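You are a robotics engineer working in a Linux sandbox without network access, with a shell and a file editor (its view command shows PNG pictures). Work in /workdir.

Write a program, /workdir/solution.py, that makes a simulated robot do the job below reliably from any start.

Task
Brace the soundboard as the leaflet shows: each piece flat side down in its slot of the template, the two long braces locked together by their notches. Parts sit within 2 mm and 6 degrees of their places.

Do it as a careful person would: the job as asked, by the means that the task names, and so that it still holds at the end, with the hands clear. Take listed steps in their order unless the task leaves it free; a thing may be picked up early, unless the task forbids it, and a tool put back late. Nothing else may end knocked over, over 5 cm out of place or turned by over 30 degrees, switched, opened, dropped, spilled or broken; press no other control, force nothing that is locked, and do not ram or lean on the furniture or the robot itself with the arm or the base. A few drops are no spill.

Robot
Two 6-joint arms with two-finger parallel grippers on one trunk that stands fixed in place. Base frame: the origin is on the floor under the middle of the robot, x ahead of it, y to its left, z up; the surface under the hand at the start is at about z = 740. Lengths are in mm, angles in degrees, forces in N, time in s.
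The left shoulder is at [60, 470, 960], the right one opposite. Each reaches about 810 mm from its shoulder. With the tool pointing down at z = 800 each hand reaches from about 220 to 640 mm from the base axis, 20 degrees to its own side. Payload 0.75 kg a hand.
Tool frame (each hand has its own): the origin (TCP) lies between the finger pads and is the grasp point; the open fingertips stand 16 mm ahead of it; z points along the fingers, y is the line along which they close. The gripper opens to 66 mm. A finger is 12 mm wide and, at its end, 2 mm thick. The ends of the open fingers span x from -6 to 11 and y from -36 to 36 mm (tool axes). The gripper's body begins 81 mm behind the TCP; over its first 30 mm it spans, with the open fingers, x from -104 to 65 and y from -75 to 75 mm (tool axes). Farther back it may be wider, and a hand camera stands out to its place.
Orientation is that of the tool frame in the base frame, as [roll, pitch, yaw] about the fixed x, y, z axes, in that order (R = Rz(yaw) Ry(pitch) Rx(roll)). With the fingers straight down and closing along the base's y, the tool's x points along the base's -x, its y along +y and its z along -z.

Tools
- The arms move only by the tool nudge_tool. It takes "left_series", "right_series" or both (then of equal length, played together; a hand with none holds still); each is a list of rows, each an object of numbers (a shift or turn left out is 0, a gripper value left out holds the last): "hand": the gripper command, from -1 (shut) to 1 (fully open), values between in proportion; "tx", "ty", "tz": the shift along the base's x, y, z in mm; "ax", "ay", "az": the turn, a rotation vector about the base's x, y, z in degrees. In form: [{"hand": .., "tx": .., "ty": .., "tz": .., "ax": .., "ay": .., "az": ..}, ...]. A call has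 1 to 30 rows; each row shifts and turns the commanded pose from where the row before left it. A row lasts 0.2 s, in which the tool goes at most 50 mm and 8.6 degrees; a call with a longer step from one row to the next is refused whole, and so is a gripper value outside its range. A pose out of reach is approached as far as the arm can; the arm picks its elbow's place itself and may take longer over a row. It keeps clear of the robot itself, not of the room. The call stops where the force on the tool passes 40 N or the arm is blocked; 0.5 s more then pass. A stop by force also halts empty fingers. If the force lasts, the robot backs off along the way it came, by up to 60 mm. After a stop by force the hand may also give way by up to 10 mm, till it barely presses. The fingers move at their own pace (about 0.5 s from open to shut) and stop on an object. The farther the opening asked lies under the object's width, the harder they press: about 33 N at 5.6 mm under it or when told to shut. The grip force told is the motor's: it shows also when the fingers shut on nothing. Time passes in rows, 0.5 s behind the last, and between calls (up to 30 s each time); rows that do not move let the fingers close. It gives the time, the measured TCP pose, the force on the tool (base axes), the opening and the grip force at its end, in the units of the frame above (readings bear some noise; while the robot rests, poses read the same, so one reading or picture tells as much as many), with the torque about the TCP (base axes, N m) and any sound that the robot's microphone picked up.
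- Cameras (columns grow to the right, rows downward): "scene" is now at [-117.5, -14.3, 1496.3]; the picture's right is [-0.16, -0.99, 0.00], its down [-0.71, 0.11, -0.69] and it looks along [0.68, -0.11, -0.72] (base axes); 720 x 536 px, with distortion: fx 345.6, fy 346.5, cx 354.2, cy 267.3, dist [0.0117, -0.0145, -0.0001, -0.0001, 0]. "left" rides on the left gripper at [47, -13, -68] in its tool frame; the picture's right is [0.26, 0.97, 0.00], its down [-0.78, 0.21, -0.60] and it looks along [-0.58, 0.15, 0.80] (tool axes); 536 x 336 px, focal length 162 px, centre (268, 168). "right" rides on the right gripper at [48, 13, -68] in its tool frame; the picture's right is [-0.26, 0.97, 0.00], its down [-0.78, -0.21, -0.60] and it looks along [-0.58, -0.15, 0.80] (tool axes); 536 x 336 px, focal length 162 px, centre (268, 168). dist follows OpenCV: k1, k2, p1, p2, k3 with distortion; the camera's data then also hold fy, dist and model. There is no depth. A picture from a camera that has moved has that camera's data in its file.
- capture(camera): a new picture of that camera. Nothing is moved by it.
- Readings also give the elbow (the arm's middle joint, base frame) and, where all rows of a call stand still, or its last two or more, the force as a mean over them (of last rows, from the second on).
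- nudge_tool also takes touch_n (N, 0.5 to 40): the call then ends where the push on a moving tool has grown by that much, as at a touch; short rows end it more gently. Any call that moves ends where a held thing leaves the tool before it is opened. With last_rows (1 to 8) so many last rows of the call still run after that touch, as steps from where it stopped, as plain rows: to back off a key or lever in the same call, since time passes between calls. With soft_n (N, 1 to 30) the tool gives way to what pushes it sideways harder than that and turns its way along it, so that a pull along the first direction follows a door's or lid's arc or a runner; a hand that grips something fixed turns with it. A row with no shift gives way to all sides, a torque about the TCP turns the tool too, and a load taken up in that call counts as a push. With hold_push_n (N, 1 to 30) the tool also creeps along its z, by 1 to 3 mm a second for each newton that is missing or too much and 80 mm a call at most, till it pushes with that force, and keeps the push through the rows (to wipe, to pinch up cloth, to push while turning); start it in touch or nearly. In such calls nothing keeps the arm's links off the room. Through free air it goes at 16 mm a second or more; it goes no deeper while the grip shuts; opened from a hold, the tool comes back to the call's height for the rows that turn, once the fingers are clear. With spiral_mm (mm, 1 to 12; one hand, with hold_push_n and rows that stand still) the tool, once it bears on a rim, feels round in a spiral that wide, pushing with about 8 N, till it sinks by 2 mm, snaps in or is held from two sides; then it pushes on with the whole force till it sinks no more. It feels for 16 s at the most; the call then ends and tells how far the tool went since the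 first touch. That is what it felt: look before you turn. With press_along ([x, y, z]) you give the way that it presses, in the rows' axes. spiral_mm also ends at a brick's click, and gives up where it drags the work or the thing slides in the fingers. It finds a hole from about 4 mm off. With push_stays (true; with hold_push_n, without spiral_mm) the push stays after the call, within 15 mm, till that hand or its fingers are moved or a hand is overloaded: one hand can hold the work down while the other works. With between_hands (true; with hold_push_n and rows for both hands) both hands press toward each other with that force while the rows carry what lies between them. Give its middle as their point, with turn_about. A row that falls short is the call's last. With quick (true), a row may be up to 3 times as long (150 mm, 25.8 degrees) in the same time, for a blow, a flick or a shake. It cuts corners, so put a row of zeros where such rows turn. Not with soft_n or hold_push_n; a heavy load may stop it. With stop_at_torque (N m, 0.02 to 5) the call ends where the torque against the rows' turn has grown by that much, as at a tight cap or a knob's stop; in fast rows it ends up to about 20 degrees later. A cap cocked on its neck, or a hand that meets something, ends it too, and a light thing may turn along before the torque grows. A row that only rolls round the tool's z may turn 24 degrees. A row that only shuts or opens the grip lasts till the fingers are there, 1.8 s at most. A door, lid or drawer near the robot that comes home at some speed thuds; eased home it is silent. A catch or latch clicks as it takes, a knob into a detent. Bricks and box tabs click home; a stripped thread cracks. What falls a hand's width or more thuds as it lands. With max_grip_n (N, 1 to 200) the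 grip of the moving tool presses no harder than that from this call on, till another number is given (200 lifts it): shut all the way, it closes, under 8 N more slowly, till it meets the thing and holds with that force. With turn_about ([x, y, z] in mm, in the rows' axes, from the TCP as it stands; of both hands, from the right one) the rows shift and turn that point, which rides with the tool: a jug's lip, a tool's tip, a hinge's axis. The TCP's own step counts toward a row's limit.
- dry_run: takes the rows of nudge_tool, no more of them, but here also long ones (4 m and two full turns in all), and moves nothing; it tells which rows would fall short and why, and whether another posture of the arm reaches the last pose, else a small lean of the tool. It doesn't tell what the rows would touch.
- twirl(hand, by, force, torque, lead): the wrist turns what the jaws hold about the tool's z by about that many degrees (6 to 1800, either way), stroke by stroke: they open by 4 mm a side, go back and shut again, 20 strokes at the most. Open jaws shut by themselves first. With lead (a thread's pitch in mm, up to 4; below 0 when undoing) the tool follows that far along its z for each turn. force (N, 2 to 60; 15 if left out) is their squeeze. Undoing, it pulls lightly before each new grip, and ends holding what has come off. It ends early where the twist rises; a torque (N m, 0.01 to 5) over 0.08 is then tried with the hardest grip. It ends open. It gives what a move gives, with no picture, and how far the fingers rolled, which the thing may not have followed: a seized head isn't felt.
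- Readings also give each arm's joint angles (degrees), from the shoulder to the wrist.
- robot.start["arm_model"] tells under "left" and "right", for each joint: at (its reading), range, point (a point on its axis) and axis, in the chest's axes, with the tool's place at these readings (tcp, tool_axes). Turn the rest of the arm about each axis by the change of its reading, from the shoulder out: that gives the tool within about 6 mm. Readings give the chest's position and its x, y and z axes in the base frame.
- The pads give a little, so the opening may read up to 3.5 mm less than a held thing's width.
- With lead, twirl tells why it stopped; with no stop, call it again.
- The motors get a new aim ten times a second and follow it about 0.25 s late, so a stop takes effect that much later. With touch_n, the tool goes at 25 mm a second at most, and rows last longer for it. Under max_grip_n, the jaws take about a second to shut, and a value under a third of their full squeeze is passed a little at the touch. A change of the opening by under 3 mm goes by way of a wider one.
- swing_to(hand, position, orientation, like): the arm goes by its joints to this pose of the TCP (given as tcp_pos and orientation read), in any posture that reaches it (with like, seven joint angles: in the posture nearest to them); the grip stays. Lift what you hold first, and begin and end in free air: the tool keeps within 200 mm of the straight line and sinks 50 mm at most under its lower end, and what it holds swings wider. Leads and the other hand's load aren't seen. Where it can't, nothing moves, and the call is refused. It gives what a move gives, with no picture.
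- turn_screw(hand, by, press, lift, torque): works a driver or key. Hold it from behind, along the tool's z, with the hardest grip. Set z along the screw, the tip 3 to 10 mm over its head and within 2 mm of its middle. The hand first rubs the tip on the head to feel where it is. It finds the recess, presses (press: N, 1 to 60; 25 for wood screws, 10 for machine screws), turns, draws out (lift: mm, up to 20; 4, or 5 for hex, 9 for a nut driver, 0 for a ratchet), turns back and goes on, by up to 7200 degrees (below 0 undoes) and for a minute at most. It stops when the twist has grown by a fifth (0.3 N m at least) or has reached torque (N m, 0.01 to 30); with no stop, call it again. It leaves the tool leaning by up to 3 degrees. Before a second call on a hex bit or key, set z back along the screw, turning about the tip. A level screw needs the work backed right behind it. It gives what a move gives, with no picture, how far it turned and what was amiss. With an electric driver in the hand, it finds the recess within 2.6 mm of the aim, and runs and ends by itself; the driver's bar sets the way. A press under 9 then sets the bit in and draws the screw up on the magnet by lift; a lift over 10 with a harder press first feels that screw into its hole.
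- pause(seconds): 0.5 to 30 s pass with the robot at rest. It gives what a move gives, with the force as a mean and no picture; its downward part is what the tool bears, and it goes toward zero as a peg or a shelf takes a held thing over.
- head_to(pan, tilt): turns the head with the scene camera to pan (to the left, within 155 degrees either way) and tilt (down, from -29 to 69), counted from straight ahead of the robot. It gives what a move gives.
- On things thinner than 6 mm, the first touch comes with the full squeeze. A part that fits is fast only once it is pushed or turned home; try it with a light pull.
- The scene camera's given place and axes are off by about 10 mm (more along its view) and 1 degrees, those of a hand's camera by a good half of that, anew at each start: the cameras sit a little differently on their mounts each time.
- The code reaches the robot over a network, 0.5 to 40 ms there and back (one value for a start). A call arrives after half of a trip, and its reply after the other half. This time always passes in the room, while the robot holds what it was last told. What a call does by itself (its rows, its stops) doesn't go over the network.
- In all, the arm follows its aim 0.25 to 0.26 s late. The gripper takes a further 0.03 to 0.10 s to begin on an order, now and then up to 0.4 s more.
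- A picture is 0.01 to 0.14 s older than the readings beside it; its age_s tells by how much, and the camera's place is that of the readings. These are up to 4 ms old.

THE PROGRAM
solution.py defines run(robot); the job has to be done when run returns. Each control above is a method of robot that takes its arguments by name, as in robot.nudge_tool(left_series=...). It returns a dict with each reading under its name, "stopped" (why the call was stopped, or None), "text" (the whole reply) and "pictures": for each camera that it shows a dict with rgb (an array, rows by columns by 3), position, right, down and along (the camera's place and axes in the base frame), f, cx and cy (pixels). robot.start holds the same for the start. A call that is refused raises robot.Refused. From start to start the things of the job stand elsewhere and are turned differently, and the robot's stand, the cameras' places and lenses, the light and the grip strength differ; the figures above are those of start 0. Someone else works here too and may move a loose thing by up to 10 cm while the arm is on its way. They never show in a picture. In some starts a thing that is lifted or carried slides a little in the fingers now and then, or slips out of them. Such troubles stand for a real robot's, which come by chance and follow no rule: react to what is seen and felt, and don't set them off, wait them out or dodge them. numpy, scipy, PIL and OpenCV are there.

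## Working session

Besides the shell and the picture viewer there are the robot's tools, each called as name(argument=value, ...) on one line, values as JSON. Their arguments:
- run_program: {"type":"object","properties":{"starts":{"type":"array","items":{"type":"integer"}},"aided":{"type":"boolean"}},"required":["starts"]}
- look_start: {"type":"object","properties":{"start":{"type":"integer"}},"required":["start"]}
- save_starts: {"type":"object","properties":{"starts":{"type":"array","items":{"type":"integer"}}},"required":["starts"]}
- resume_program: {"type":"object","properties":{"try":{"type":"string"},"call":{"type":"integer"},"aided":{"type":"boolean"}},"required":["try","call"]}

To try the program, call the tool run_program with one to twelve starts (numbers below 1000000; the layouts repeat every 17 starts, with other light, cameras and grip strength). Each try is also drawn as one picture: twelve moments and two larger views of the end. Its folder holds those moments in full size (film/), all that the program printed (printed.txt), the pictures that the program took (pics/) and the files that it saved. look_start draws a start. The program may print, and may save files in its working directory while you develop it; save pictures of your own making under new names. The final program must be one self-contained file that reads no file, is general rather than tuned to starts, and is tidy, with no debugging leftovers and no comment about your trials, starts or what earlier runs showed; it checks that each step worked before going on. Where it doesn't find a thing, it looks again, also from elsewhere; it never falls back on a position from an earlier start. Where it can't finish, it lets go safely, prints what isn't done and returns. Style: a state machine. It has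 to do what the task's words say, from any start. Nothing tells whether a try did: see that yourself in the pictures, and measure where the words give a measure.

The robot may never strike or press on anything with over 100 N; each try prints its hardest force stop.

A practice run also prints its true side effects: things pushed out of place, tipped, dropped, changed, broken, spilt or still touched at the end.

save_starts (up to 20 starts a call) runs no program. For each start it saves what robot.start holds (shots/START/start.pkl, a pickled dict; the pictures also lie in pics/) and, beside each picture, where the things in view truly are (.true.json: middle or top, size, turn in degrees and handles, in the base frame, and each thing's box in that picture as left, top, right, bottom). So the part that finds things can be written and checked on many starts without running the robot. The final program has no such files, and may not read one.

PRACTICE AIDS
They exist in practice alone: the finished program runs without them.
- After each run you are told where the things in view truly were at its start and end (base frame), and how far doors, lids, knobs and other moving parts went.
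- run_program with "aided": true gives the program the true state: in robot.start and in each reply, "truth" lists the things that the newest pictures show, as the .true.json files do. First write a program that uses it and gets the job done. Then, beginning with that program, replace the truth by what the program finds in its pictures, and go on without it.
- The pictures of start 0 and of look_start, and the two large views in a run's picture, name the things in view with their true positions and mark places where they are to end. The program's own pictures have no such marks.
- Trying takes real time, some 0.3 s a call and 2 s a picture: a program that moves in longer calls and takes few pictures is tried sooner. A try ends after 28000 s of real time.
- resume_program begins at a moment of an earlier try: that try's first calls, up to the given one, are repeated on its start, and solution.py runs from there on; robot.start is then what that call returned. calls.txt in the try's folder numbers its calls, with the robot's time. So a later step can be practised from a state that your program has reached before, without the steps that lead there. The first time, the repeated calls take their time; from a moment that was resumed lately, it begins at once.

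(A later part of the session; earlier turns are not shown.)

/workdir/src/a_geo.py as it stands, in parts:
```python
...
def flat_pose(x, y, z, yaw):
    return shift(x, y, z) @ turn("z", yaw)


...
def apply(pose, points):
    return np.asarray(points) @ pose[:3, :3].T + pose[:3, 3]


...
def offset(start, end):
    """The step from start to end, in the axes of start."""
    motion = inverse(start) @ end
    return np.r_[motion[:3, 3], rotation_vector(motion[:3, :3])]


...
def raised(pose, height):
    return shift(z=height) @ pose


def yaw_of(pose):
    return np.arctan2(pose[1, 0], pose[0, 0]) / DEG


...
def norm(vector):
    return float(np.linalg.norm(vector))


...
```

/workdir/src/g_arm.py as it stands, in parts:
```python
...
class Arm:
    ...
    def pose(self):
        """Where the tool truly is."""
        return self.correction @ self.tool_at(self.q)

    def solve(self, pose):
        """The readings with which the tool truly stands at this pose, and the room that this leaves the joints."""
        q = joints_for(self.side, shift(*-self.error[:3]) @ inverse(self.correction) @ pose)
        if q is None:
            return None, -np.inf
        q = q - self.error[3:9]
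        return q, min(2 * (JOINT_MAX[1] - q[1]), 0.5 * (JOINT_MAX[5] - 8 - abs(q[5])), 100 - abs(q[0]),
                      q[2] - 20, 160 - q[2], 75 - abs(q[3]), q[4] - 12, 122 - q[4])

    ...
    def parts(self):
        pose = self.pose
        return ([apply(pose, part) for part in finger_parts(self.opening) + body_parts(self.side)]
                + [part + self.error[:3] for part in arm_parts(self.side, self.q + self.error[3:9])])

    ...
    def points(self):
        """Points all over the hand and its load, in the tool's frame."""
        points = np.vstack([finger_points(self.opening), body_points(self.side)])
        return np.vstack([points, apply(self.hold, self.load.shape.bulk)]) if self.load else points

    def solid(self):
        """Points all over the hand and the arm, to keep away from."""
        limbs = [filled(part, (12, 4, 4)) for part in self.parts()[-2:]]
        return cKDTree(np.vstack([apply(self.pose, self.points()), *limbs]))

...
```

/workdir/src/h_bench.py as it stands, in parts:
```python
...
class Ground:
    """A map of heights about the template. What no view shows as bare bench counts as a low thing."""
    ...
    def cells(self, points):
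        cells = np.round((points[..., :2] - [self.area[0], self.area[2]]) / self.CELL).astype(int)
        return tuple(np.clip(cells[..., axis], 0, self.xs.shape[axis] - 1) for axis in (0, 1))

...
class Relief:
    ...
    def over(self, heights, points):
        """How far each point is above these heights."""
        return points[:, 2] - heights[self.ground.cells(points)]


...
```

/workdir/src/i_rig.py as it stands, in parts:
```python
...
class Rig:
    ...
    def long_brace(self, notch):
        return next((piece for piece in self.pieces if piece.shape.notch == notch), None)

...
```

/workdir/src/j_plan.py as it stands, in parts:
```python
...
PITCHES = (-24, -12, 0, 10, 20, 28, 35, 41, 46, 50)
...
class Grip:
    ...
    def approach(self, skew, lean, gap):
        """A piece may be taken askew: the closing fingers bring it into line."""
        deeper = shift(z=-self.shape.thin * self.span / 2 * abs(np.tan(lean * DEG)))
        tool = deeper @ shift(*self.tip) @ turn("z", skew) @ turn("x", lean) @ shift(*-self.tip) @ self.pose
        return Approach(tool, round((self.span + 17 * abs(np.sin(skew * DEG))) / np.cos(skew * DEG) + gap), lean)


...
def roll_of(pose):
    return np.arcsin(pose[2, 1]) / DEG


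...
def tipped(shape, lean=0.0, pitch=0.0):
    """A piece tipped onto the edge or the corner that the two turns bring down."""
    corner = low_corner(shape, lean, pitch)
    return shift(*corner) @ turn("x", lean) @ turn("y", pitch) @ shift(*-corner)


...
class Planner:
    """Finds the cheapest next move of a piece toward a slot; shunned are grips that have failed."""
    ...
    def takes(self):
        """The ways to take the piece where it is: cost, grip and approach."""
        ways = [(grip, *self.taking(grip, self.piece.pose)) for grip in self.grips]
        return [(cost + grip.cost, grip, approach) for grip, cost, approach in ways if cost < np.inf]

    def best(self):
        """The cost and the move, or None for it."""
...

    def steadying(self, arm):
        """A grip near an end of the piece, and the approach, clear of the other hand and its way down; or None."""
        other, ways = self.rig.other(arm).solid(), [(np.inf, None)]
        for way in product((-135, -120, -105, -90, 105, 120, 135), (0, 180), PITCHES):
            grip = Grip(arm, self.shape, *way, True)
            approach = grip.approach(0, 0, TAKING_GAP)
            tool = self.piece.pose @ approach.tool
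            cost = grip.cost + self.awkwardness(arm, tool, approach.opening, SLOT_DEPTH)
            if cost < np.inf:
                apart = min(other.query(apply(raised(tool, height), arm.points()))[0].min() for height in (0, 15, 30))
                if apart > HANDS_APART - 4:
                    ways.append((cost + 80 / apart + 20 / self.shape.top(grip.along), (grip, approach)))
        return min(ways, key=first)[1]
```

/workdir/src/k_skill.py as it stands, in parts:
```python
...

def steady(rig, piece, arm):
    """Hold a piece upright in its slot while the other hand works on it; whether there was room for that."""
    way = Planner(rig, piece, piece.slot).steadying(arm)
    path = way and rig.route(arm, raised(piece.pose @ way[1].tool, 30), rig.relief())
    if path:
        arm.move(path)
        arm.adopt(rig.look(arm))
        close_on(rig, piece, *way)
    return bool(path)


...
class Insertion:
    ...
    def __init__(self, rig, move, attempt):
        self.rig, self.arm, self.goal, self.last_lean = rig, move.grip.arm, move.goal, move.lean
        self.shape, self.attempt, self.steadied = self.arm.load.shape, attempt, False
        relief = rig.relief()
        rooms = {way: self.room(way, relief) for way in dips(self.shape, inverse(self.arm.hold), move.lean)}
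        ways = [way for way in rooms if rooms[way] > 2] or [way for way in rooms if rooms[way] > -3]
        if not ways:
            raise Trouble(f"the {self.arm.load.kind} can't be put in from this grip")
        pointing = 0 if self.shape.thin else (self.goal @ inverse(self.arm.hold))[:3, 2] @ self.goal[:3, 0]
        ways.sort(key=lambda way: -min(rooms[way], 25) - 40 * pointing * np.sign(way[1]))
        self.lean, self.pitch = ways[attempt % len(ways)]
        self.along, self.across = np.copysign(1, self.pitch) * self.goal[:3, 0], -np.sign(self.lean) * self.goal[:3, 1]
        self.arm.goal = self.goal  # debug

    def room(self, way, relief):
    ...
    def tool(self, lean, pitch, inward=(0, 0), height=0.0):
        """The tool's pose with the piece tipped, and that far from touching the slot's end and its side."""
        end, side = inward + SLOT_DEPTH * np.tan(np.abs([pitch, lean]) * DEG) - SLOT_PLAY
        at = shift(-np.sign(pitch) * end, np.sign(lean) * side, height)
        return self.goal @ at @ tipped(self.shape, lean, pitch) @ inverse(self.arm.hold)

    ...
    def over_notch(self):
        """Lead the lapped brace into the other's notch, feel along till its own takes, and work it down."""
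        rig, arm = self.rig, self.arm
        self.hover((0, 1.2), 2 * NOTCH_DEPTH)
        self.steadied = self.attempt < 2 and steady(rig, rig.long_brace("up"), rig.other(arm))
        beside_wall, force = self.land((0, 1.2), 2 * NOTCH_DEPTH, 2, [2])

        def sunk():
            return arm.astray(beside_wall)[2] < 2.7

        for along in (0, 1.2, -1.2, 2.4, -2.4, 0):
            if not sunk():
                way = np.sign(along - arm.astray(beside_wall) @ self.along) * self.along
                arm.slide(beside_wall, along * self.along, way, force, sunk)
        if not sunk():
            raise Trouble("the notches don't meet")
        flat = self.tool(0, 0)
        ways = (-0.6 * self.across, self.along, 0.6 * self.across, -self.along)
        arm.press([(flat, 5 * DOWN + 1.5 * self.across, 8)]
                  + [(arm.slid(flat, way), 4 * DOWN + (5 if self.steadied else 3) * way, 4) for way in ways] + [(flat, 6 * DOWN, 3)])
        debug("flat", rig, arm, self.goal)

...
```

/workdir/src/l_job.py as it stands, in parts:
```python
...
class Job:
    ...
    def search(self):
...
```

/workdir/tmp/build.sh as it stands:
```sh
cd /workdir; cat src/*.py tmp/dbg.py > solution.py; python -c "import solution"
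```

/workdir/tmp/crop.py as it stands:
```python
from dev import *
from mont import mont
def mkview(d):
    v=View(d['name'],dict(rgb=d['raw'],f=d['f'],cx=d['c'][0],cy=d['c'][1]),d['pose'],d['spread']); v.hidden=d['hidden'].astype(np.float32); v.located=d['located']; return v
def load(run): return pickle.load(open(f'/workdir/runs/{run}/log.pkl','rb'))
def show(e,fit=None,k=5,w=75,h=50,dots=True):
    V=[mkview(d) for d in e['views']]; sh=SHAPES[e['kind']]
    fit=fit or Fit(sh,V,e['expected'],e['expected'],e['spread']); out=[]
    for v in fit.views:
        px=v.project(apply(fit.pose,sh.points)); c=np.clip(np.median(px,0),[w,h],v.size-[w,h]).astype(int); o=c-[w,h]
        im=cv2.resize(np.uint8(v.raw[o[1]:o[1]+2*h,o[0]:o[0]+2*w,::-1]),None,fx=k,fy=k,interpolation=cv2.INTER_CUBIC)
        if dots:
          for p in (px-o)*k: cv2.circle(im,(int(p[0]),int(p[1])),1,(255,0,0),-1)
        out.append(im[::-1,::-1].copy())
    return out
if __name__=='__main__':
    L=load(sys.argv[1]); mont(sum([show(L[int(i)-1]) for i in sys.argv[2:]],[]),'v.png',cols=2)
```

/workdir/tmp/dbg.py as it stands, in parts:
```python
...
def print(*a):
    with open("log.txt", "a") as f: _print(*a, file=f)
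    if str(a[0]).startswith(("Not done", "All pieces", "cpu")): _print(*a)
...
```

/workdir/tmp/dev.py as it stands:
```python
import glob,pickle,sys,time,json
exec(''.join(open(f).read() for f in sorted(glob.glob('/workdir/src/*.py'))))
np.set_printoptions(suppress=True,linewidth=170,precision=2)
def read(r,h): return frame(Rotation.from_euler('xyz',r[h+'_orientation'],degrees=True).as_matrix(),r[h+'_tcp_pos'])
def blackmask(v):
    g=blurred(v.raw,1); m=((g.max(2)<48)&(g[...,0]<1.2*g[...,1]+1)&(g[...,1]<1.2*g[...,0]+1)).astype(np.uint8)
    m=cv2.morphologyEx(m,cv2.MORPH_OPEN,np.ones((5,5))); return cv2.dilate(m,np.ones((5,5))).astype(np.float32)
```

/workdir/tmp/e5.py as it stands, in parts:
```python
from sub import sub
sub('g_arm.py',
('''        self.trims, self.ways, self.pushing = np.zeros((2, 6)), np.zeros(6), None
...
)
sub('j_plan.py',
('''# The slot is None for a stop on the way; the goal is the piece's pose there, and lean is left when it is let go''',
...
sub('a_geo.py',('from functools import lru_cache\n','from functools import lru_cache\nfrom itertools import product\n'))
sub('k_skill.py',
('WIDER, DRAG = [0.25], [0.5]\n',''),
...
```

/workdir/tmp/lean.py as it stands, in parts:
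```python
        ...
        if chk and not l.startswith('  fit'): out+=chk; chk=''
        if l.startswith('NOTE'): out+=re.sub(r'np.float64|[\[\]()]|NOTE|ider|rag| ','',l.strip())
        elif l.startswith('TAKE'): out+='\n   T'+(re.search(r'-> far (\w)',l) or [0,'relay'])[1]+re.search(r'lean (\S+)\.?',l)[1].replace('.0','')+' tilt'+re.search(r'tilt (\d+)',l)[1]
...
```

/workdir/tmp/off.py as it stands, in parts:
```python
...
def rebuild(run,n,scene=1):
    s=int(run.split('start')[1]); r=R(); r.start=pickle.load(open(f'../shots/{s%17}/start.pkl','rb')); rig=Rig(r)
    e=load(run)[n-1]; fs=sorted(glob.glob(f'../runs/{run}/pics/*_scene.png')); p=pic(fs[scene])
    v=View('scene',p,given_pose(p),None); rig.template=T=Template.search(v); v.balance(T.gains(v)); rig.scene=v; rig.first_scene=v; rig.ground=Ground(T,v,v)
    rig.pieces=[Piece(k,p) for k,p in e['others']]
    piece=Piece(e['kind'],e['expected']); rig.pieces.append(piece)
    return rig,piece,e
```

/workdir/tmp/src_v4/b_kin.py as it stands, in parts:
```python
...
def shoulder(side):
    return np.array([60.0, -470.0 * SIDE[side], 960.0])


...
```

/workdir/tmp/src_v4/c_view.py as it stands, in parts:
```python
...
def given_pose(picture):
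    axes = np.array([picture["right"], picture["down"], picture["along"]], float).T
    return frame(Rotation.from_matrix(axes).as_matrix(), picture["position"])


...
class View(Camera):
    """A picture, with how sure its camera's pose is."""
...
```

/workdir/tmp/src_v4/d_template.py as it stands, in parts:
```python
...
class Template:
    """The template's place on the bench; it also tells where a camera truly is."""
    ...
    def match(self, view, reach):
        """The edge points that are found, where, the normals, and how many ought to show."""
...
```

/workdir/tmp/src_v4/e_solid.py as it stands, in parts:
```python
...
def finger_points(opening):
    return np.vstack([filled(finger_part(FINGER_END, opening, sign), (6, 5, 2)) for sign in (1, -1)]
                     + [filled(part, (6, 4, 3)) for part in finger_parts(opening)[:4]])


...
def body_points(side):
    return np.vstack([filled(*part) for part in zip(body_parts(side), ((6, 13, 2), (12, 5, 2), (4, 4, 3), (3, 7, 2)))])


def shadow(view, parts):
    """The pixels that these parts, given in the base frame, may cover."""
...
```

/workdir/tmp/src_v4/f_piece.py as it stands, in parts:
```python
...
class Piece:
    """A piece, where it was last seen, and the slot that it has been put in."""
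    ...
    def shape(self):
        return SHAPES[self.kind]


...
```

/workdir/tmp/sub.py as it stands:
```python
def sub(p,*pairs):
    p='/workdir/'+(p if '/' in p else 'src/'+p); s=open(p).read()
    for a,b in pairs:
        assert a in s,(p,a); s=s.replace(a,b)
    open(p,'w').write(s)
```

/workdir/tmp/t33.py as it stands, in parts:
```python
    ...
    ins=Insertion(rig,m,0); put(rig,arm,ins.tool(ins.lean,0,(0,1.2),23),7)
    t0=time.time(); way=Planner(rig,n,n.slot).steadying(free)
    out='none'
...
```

```bash
cd /workdir && cat > tmp/lap.py <<'E'
import re,glob,sys
v=lambda l,k=-1:[float(x) for x in re.findall(r'\[([^\]]*)\]',l)[k].split()]
for f in sorted(glob.glob(f'/workdir/runs/{sys.argv[1]}_start*/log.txt')):
    s=f.split('start')[1].split('/')[0]; out=s; on=None; chk=''; lastfit=''
    for l in open(f):
        if 'CHECK' in l and on and on in l: a=v(l); chk=' C(%.1f,%.1f,%.1f r%.0f)'%tuple(a[:4]); continue
        if l.startswith('  fit'): lastfit=l; continue
        out+=chk; chk=''
        if l.startswith('TAKE'):
            on=l[5:11] if re.search('-> (notched|lapped)',l) else None
            if on: out+=' | '+on[0].upper()
        elif on:
            m=re.match(r'  (hover|landed|flat|seen)',l)
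            if m and (on[0]=='l' or m[1] in('flat','seen')):
                if m[1]=='hover': out+=' fit(%.1f sd%.2f)'%(v(lastfit,0)[0],v(lastfit,1)[0])
                a=v(l,0); out+=' %s(%.1f,%.1f,%.1f)'%(m[1][:2],*a[:3])
            if l.startswith('Setback'): out+=' XX'
    print(out[:330])
E
python tmp/lap.py 018
```

```text
36 | N fl(1.4,0.6,-0.5) se(1.1,0.4,-0.8) C(1.1,0.2,-0.5 r-0) | L fit(1.7 sd0.31) ho(0.5,1.3,19.0) la(1.8,1.4,1.3) fl(0.0,0.4,-0.8) C(-0.1,-0.4,-0.4 r-0)
39 | N fl(1.2,1.2,-1.2) se(0.7,0.6,-0.8) C(0.7,0.5,-0.5 r-1) | L fit(2.2 sd0.26) ho(0.3,0.9,19.1) la(-0.0,0.9,2.6) fl(-1.2,0.3,1.0) C(-1.4,-0.2,-0.5 r1)
40 | N fl(0.5,0.7,-1.7) se(0.3,-0.1,-0.7) C(0.4,-0.4,-0.3 r-1) | L fit(2.3 sd0.25) ho(0.0,1.1,18.9) la(-0.4,0.7,3.1) fl(-1.3,-1.0,1.6) C(-1.1,-0.5,1.5 r-1) XX C(0.7,-0.1,-0.3 r0)
41 | N fl(0.8,1.2,-0.6) se(0.7,0.6,-0.6) C(0.5,-0.1,-0.2 r-1) | L fit(0.7 sd0.31) ho(-0.2,0.4,19.6) la(1.1,1.1,-0.2) fl(0.4,-0.4,-0.9) C(0.5,-0.2,-0.5 r1)
43 | N fl(0.5,1.4,-1.1) se(0.8,0.4,-0.6) C(0.7,-0.3,-0.4 r-1) | L fit(-1.2 sd0.24) ho(-0.1,1.0,19.7) la(-0.9,1.0,4.8) fl(-0.9,-1.2,3.0) C(1.1,-0.6,3.1 r-1) XX C(1.3,-0.1,2.1 r-1) XX C(1.3,-0.1,1.4 r-0) XX | L fit(0.7 sd0.25) ho(0.2,0.5,19.1) la(1.4,2.3,2.3) fl(-0.7,0.3,0.6) C(0.6,-0.1,1.5 r-0) XX C(0.8,-0.1,1.6 r-1) XX C(0.9,-0.
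44 | N fl(1.2,1.1,-0.6) se(0.9,0.5,-0.8) C(1.1,0.4,-0.5 r0) | L fit(0.5 sd0.28) ho(-0.0,1.8,19.9) la(0.4,1.3,2.1) fl(-0.1,-0.4,-0.5) C(0.3,-0.2,-0.0 r0)
45 | N fl(-0.1,2.3,-1.5) se(-0.2,1.1,-1.1) C(-0.2,0.6,-0.8 r-1) | L fit(0.5 sd0.25) ho(0.5,1.3,20.0) la(1.1,1.1,1.6) fl(0.3,-0.3,-0.9) C(-0.1,-0.5,-0.4 r0)
46 | N fl(0.7,0.3,-1.2) se(0.4,-0.2,-0.6) C(0.6,-0.4,-0.4 r-1) | L fit(0.9 sd0.16) ho(-0.4,0.2,20.1) la(-0.5,0.6,2.6) fl(-1.0,-0.6,0.2) C(-0.8,-0.6,-0.2 r-0)
47 | N fl(0.6,1.4,1.1) se(0.0,0.7,1.0) C(0.0,-0.2,0.5 r-1) | L fit(0.8 sd0.26) ho(-0.5,1.3,19.7) la(0.9,0.7,0.6) fl(-0.4,-0.1,-0.7) C(0.2,-0.1,-0.6 r1)
48 | N fl(0.9,1.3,-1.0) se(0.6,0.4,-0.7) C(0.8,-0.4,-0.3 r-1) | L fit(1.4 sd0.24) ho(-0.1,0.4,19.3) la(-0.2,1.4,2.6) fl(-0.6,-0.8,-0.1) C(-0.2,-0.2,-0.6 r1)
49 | N fl(0.7,1.4,-1.6) se(0.6,0.5,-1.2) C(0.9,0.1,-0.7 r-1) | L fit(1.1 sd0.27) ho(-0.9,0.5,21.6) la(0.1,1.8,2.2) fl(-1.2,-0.5,-0.4) C(-0.6,0.2,-0.2 r1)
50 | N fl(0.4,1.2,-0.6) se(0.8,0.7,-0.8) C(0.8,0.6,-0.7 r-0) | L fit(2.0 sd0.29) ho(0.4,0.7,19.9) la(1.0,0.6,0.8) fl(0.4,-0.5,-0.9) C(0.6,-0.2,-0.3 r2) XX
```

```bash
cd /workdir/tmp && grep -B3 -m3 "  hover" ../runs/018_start43/log.txt >/dev/null; awk '/TAKE lapped.*-> lapped/{c++} c>=1&&c<=2&&/fit|hover|grasp/{print; if(/hover/) n++; if(n==1) exit}' ../runs/018_start43/log.txt | cut -c1-200
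```

```text
  fit047 lapped long brace [ 0.2  -0.38 -0.28 -0.18  0.05  0.18] sd [0.95 0.26 0.47 0.48 0.17 0.12] hits [199, 155] [199, 156] share 1.00 strain 2 [0, 1]
  grasp    [ 0.1   0.2  -0.75 -0.15  0.07 -0.27] F [-3.  -5.3 -0.9] open 20.9 call 323
  fit048 lapped long brace [ 0.    0.06  0.24 -0.06  1.39 -0.08] sd [3.   0.26 1.01 0.71 1.24 0.27] hits [31] [33] share 0.94 strain 0 [1]
  fit049 lapped long brace [-1.17 -0.16  1.51  0.33  0.33 -0.12] sd [0.24 0.21 0.21 0.63 0.16 0.16] hits [30, 136] [32, 150] share 0.91 strain 3 [1, 1]
  hover    [-0.11  0.96 19.69  7.85  0.18 -0.14] F [12.  11.8 -2.4] open 6.6 call 334
```

```bash
cd /workdir/tmp && cat off.py; cat > t34.py <<'E'
from off import *
E
python - <<'E'
import cv2
im=cv2.imread('/workdir/runs/018_start43/fit049.jpg'); cv2.imwrite('/workdir/tmp/v.png',im)
E
```

```text
from crop import *
from PIL import Image
def pic(f):
    d=json.load(open(f.replace('.png','.json'))); d['rgb']=np.array(Image.open(f).convert('RGB')); return d
class R: pass
def rebuild(run,n,scene=1):
    s=int(run.split('start')[1]); r=R(); r.start=pickle.load(open(f'../shots/{s%17}/start.pkl','rb')); rig=Rig(r)
    e=load(run)[n-1]; fs=sorted(glob.glob(f'../runs/{run}/pics/*_scene.png')); p=pic(fs[scene])
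    v=View('scene',p,given_pose(p),None); rig.template=T=Template.search(v); v.balance(T.gains(v)); rig.scene=v; rig.first_scene=v; rig.ground=Ground(T,v,v)
    rig.pieces=[Piece(k,p) for k,p in e['others']]
    piece=Piece(e['kind'],e['expected']); rig.pieces.append(piece)
    return rig,piece,e
```

View /workdir/tmp/v.png

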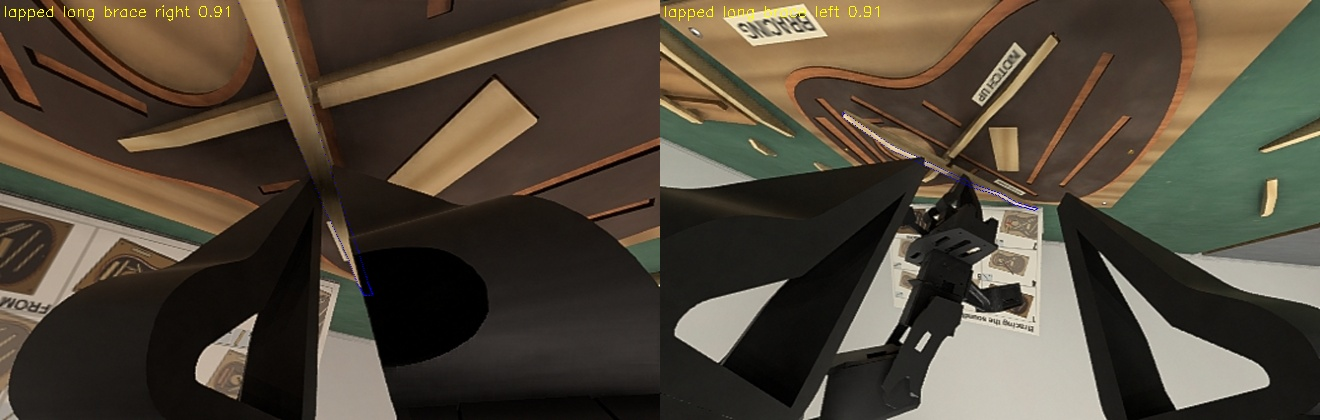

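```bash
cd /workdir/tmp && cat > e6.py <<'E'
from sub import sub
sub('g_arm.py',('q[4] - 12, 122','q[4] - 10, 122'))
sub('j_plan.py',
('''    def steadying(self, arm):
        """A grip near an end of the piece, and the approach, clear of the other hand and its way down; or None."""
        other, ways = self.rig.other(arm).solid(), [(np.inf, None)]
        for way in product((-135, -120, -105, -90, 105, 120, 135), (0, 180), PITCHES):
''','''    def steadying(self, arm, stations):
        """A grip near an end of the piece, and the approach, clear of the other hand at these poses; or None."""
        other, ways = cKDTree(np.vstack([apply(pose, self.rig.other(arm).points()) for pose in stations])), [(np.inf, None)]
        for way in product((-135, -120, -105, 105, 120, 135), (0, 180), range(-32, 44, 3)):
'''),
('''                apart = min(other.query(apply(raised(tool, height), arm.points()))[0].min() for height in (0, 15, 30))
''','''                apart = other.query(np.vstack([apply(raised(tool, height), arm.points()) for height in (0, 30)]))[0].min()
'''))
sub('k_skill.py',
('''def steady(rig, piece, arm):
    """Hold a piece upright in its slot while the other hand works on it; whether there was room for that."""
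    way = Planner(rig, piece, piece.slot).steadying(arm)
''','''def steady(rig, piece, arm, stations):
    """Hold a piece upright in its slot while the other hand works at these poses; whether there was room for that."""
    way = Planner(rig, piece, piece.slot).steadying(arm, stations)
'''),
('''        self.steadied = self.attempt < 2 and steady(rig, rig.long_brace("up"), rig.other(arm))
''','''        stations = [self.tool(lean, 0, height=height) for lean in (self.lean, 0) for height in (0, 23)]
        self.steadied = self.attempt < 3 and steady(rig, rig.long_brace("up"), rig.other(arm), stations)
'''),
('''        ways.sort(key=lambda way: -min(rooms[way], 25) - 40 * pointing * np.sign(way[1]))
        self.lean, self.pitch = ways[attempt % len(ways)]
''','''        ways.sort(key=lambda way: -min(rooms[way], 25) - 40 * pointing * np.sign(way[1]))
        if self.shape.notch == "down":
            ways = [max(ways, key=lambda way: norm(self.tool(*way)[:3, 3] - shoulder(rig.other(self.arm).side)))]
        self.lean, self.pitch = ways[attempt % len(ways)]
'''))
E
python e6.py; sed -i 's/way=Planner(rig,n,n.slot).steadying(free)/way=Planner(rig,n,n.slot).steadying(free,[ins.tool(l,0,height=h) for l in (ins.lean,0) for h in (0,23)])/' t33.py; python t33.py | sed 's/np.float64//g'
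```

```text
0 [ 505. -125.] right 0 10 -8.0 | left a-120 h0 p34 apart 49 route True 0.6s
1 [ 450. -166.] right 0 0 -8.0 | left a-120 h0 p34 apart 49 route True 0.6s
2 [ 485. -112.] right 0 10 -8.0 | left a-120 h180 p-29 apart 58 route True 0.5s
3 [ 503. -101.] right 0 10 -8.0 | left a-120 h0 p31 apart 41 route True 0.4s
4 [ 502. -137.] right 0 10 -8.0 | left a-120 h0 p34 apart 49 route True 0.5s
5 [ 511. -131.] right 0 10 -8.0 | left a-120 h0 p34 apart 49 route True 0.4s
6 [554. -21.] right 0 35 -8.0 | left a-135 h0 p28 apart 48 route True 0.4s
7 [ 456. -124.] right 0 0 -8.0 | left a-120 h180 p-29 apart 58 route True 0.6s
8 [537. -23.] right 0 28 -8.0 | left a-135 h0 p25 apart 41 route True 0.4s
9 [503. -72.] right 0 10 -8.0 | left a-135 h0 p28 apart 48 route True 0.5s
10 [ 501. -119.] right 0 10 -8.0 | left a-120 h0 p34 apart 49 route True 0.5s
11 [ 533. -120.] right 0 10 -8.0 | left a-120 h0 p34 apart 49 route True 0.5s
12 [556.  -2.] right 0 35 -8.0 | left a-135 h0 p25 apart 41 route True 0.5s
13 [ 507. -122.] right 0 10 -8.0 | left a-120 h0 p34 apart 49 route True 0.7s
14 [563. -72.] right 0 28 -8.0 | left a-120 h0 p31 apart 41 route True 0.3s
15 [548. -63.] right 0 20 -8.0 | left a-120 h0 p31 apart 41 route True 0.5s
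16 [ 498. -132.] right 0 10 -8.0 | left a-120 h0 p34 apart 49 route True 0.5s
```

```bash
cd /workdir/tmp && cat > t34.py <<'E'
from off import *
L=load('018_start44')
n=max(i+1 for i,e in enumerate(L[:12]) if e['kind']=='bridge plate' and abs(roll_of(e['expected']))>40)
rig,p,e=rebuild('018_start44',n,1); print(n,p.pose[:3,3],roll_of(p.pose))
t0=time.time(); P=Planner(rig,p,'bridge plate'); c,m=P.best(); g=m.grip
print(c,type(g).__name__,g.arm.side,g.along,g.heading,g.pitch,m.approach.opening,m.approach.lean,m.goal[:3,3],yaw_of(m.goal),m.lean,time.time()-t0)
tool=p.pose@m.approach.tool; print(tool[:3,2],apply(tool,finger_points(m.approach.opening))[:,2].min(),g.arm.solve(tool),g.arm.solve(m.goal@tipped(p.shape,m.lean)@g.pose))
print(sorted([(round(c,1),type(g).__name__,g.along,g.heading,g.pitch,a.lean,a.opening) for c,g,a in P.takes()])[:5])
L=load('019_start32')
n=max(i+1 for i,e in enumerate(L) if e['kind']=='finger brace' and e['expected'][0,3]>760)
rig,p,e=rebuild('019_start32',n,-1); print(n,p.pose[:3,3],yaw_of(p.pose))
t0=time.time(); P=Planner(rig,p,'far upper finger brace'); c,m=P.best(); 
if m: g=m.grip; print(c,g.low,g.arm.side,g.along,g.heading,g.pitch,m.approach.opening,m.approach.lean,m.slot,m.goal[:3,3],m.lean,time.time()-t0)
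print(sorted([(round(c,1),g.along,g.heading,g.pitch,a.lean,a.opening) for c,g,a in P.takes()])[:5])
E
python t34.py | sed 's/np.float64//g'; python t18.py 2 6 12 14 15 | cut -c1-170
```

```text
9 [ 391.72 -361.07  751.69] 47.24083893480791
8.78469284750632 EdgeGrip right -10 0 10 17 10.0 [ 424.   -222.04  757.8 ] -0.15266421395217594 55.0 4.412121534347534
[ 0.16  0.54 -0.83] 752.9822450986857 (array([ -3.05,  23.34, 131.71,  67.06,  36.33, 149.11]), (7.939947960663019)) (array([ 48.99,  43.18,  84.32, -31.08,  75.98,  60.06]), (43.92211070114884))
[((4.3), 'EdgeGrip', -10, 0, 10, (10.0), 17), ((4.5), 'EdgeGrip', -20, 0, 10, (10.0), 17), ((4.5), 'EdgeGrip', -10, 180, -12, (10.0), 17), ((4.5), 'EdgeGrip', 0, 0, 10, (10.0), 17), ((4.5), 'EdgeGrip', 0, 180, -12, (10.0), 17)]
16 [ 762.52 -304.64  739.87] 0.8657217354703153
4.856908818848401 False right 0 0 41 20 10 far upper finger brace [ 589.84 -151.11  755.  ] 0.0 1.9415225982666016
[((4.2), -8, 0, 41, 0, 25), ((4.2), 0, 0, 41, 10, 20), ((4.3), -16, 0, 41, 0, 25), ((4.4), -16, 0, 35, 0, 25), ((4.7), 0, 0, 46, 10, 20)]
start 2 [ 485. -112.] front -208
   far lower finger brace   r a0 h0 p0 sk0 lean13 c1.2 1.2s
   far upper finger brace   r a0 h180 p28 sk54 c20.0 1.7s
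start 6 [554. -21.] front -210
   bridge plate             r a-20 h0 p28 sk0 ->[-120.  -90.] c8.0 | l a10 h0 p10 sk0 c1.3 2.6s
   far lower finger brace   r a0 h180 p20 sk18 ->[ 120. -190.] c11.1 | l a0 h0 p46 sk0 c5.3 2.9s
   near lower finger brace  r a0 h0 p20 sk15 c1.8 1.4s
   far upper finger brace   r a0 h180 p10 sk14 lean13 c3.3 1.0s
start 12 [556.  -2.] front -208
   bridge plate             r a30 h0 p-12 sk0 ->[  0. -60.] c8.5 | l a-30 h0 p20 sk0 c1.7 1.8s
   notched long brace       l a-40 h0 p10 sk9 c3.4 0.3s
   far lower finger brace   r a0 h270 p35 sk0 ->[ 120. -190.] c12.1 | l a0 h0 p41 sk0 c3.5 2.8s
   near lower finger brace  r a0 h0 p20 sk15 c2.6 1.4s
   far upper finger brace   r a0 h180 p28 sk14 lean13 c4.1 1.9s
   near upper finger brace  r a0 h0 p10 sk14 c1.5 1.3s
start 14 [563. -72.] front -208
   far lower finger brace   r a0 h0 p20 sk15 lean26 c15.0 2.3s
   far upper finger brace   r a0 h180 p20 sk0 lean13 c4.0 2.1s
start 15 [548. -63.] front -212
   far lower finger brace   r a0 h180 p20 sk15 lean-26 c13.0 2.0s
   far upper finger brace   r a0 h0 p10 sk14 lean-13 c2.4 1.1s
```

```bash
cd /workdir/tmp && cat > t35.py <<'E'
from dev import *
class R: pass
s=2
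r=R(); r.start=st=pickle.load(open(f'../shots/{s}/start.pkl','rb')); rig=Rig(r)
pic=st['pictures']['scene']; v=View('scene',pic,given_pose(pic),None); rig.template=T=Template.search(v)
v.hidden=shadow(v,rig.arms[0].parts()+rig.arms[1].parts())
rig.ground=G=Ground(T,v,v); G.bare|=(G.xs<T.pose[0,3]-168)|(G.ys>T.pose[1,3]+262)
tr=json.load(open(f'../shots/{s}/pics/000_scene.true.json'))['things']
rig.pieces=[Piece(t['name'],flat_pose(*t['centre'][:2],740,t['yaw'])) for t in tr if t['name']=='finger brace']
p=max(rig.pieces,key=lambda p:p.pose[0,3]); print(p.pose[:3,3],yaw_of(p.pose),[ (t['name'],t['centre'],t['yaw']) for t in tr if 'leaf' in t['name']])
P=Planner(rig,p,'far upper finger brace')
for x in sorted([(round(c,1),g.low,g.along,g.heading,g.pitch,a.lean,a.opening,offset(g.pose,a.tool)[3:].round().tolist(),round(g.arm.solve(p.pose@a.tool)[1],1)) for c,g,a in P.takes()])[:8]: print(x)
E
python t35.py | sed 's/np.float64//g'
```

```text
[ 771. -408.  740.] -67.0 []
((19.7), False, 0, 180, 28, 31, 35, [47.0, 12.0, 25.0], (4.4))
((21.0), False, -8, 180, 28, 31, 35, [47.0, 12.0, 25.0], (6.4))
((22.2), False, 8, 0, 28, 31, 35, [-47.0, 12.0, -25.0], (2.2))
```

```bash
cd /workdir/tmp && cat >> t35.py <<'E'
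for g in P.grips:
    if g.arm.side=='right' and (g.heading%180 or (g.low and g.along==0 and g.pitch<42)):
      for sk in ((0,) if g.heading%180 else (45,-45)):
        a=g.approach(sk,0,8); tool=p.pose@a.tool; R_=P.relief
        if g.arm.solve(tool)[1]>-20: print(g.heading,g.pitch,sk,round(g.arm.solve(tool)[1],1),R_.over(R_.known,apply(tool,finger_points(a.opening))).min().round(1),R_.over(R_.near,apply(tool,body_points('right'))).min().round(1))
import matplotlib
E
python t35.py 2>&1 | sed 's/np.float64//g' | tail -n +5 | head -20; cat t32.py
```

```text
0 41 45 -4.7 -112.9 -67.8
90 35 0 -12.6 -59.5 -66.3
90 41 0 1.4 -33.8 -37.5
Traceback (most recent call last):
  File "/workdir/tmp/t35.py", line 18, in <module>
    import matplotlib
ModuleNotFoundError: No module named 'matplotlib'
from off import *
run=sys.argv[1]
L=load(run); n=int(sys.argv[2])
fs=sorted(glob.glob(f'../runs/{run}/pics/*_scene.png'))
rig,piece,e=rebuild(run,n,len(fs)-1)
G=rig.ground
print(rig.template.pose[:3,3], e['T'][:3,3])
im=np.zeros(G.xs.shape+(3,),np.uint8)
px=rig.scene.project(G.points(BENCH_Z+3)); im[:]=sample(rig.scene.raw,px)[...,::-1]
a=im.copy(); a[G.upright]=(255,0,0); a[(G.fixed>760)&~G.upright]//=2
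pl=G.places(); c=G.cells(pl); a[c[0],c[1],2]=255
out=np.vstack([x[::-1,::-1][30:330,250:750] for x in (im,a)])
cv2.imwrite('v.png',cv2.resize(out,None,fx=2,fy=2,interpolation=cv2.INTER_NEAREST))
for p,m in candidates(SHAPES['finger brace'],[rig.scene],pl,stances('finger brace'),8): print(p[:3,3].round(),round(yaw_of(p)),round(m,2))
```

```bash
cd /workdir/tmp && sed -i '/import matplotlib/d' t35.py && cat >> t35.py <<'E'
im=cv2.resize(np.uint8(v.raw[150:260,400:560,::-1]),None,fx=5,fy=5,interpolation=cv2.INTER_CUBIC)
m=np.uint8(np.clip((G.fixed-740)*2,0,255)); m=cv2.cvtColor(m,cv2.COLOR_GRAY2BGR); c=G.cells(apply(p.pose,p.shape.bulk)); m[c]=(0,0,255); m[G.upright&(G.fixed<745)]=(90,0,0)
i,j=G.cells(p.pose[:3,3]); m=m[i-55:i+55,j-60:j+100][::-1,::-1]
cv2.imwrite('v.png',np.hstack([im,cv2.resize(m,(800,550),interpolation=cv2.INTER_NEAREST)]))
E
python t35.py >/dev/null
```

```text
(no output)
```

View /workdir/tmp/v.png

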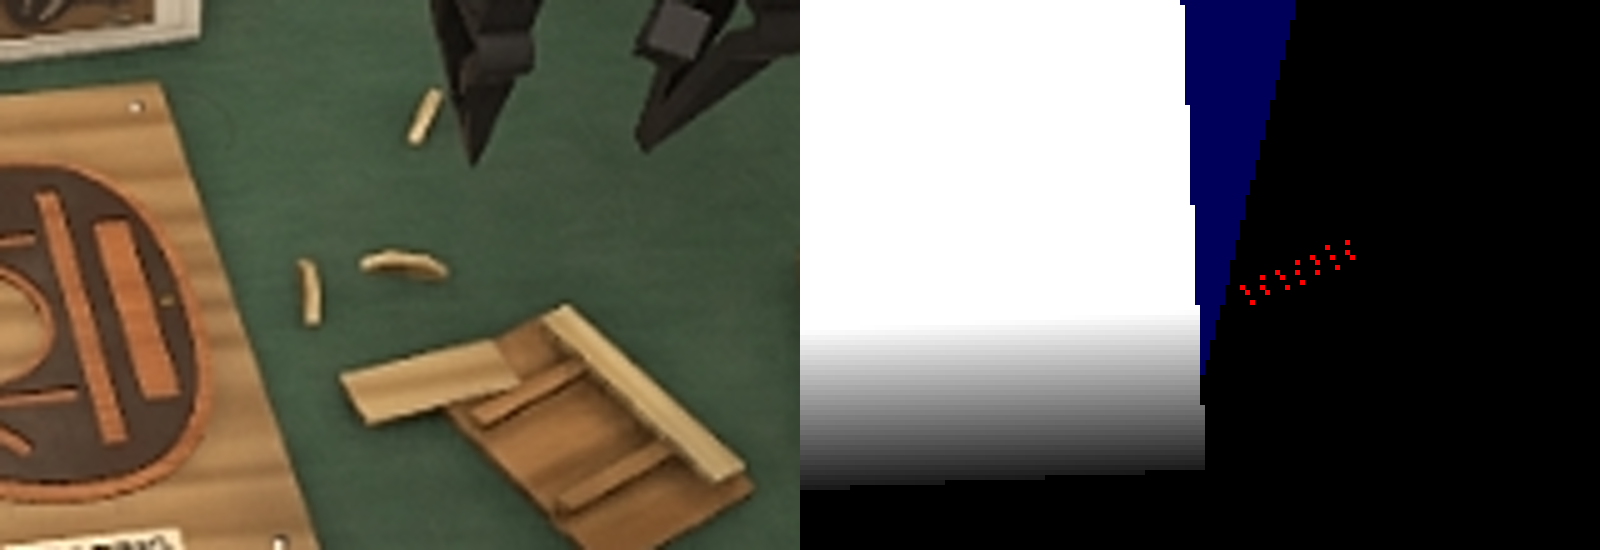

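```bash
cd /workdir && bash tmp/build.sh && (python -m pyflakes solution.py 2>&1 | head); grep -n "shallow\|by_ends\|WIDER\|DRAG" solution.py | cut -c1-140; grep -n "^ONLY" solution.py; cp -r src tmp/src_v5
```

```text
python3.13: No module named pyflakes
1486:        by_ends, self.low, self.last_lean = heading % 180 > 0, low or shape.thin, 0
1487:        self.span, self.inserts = shape.length if by_ends else shape.width, not low
1488:        self.may_skew = shape.small and not by_ends and (low or pitch < 30)
1492:        self.cost = ((pitch - 8) / 28) ** 2 + (along / handy) ** 2 + low + by_ends
2341:ONLY = None
```

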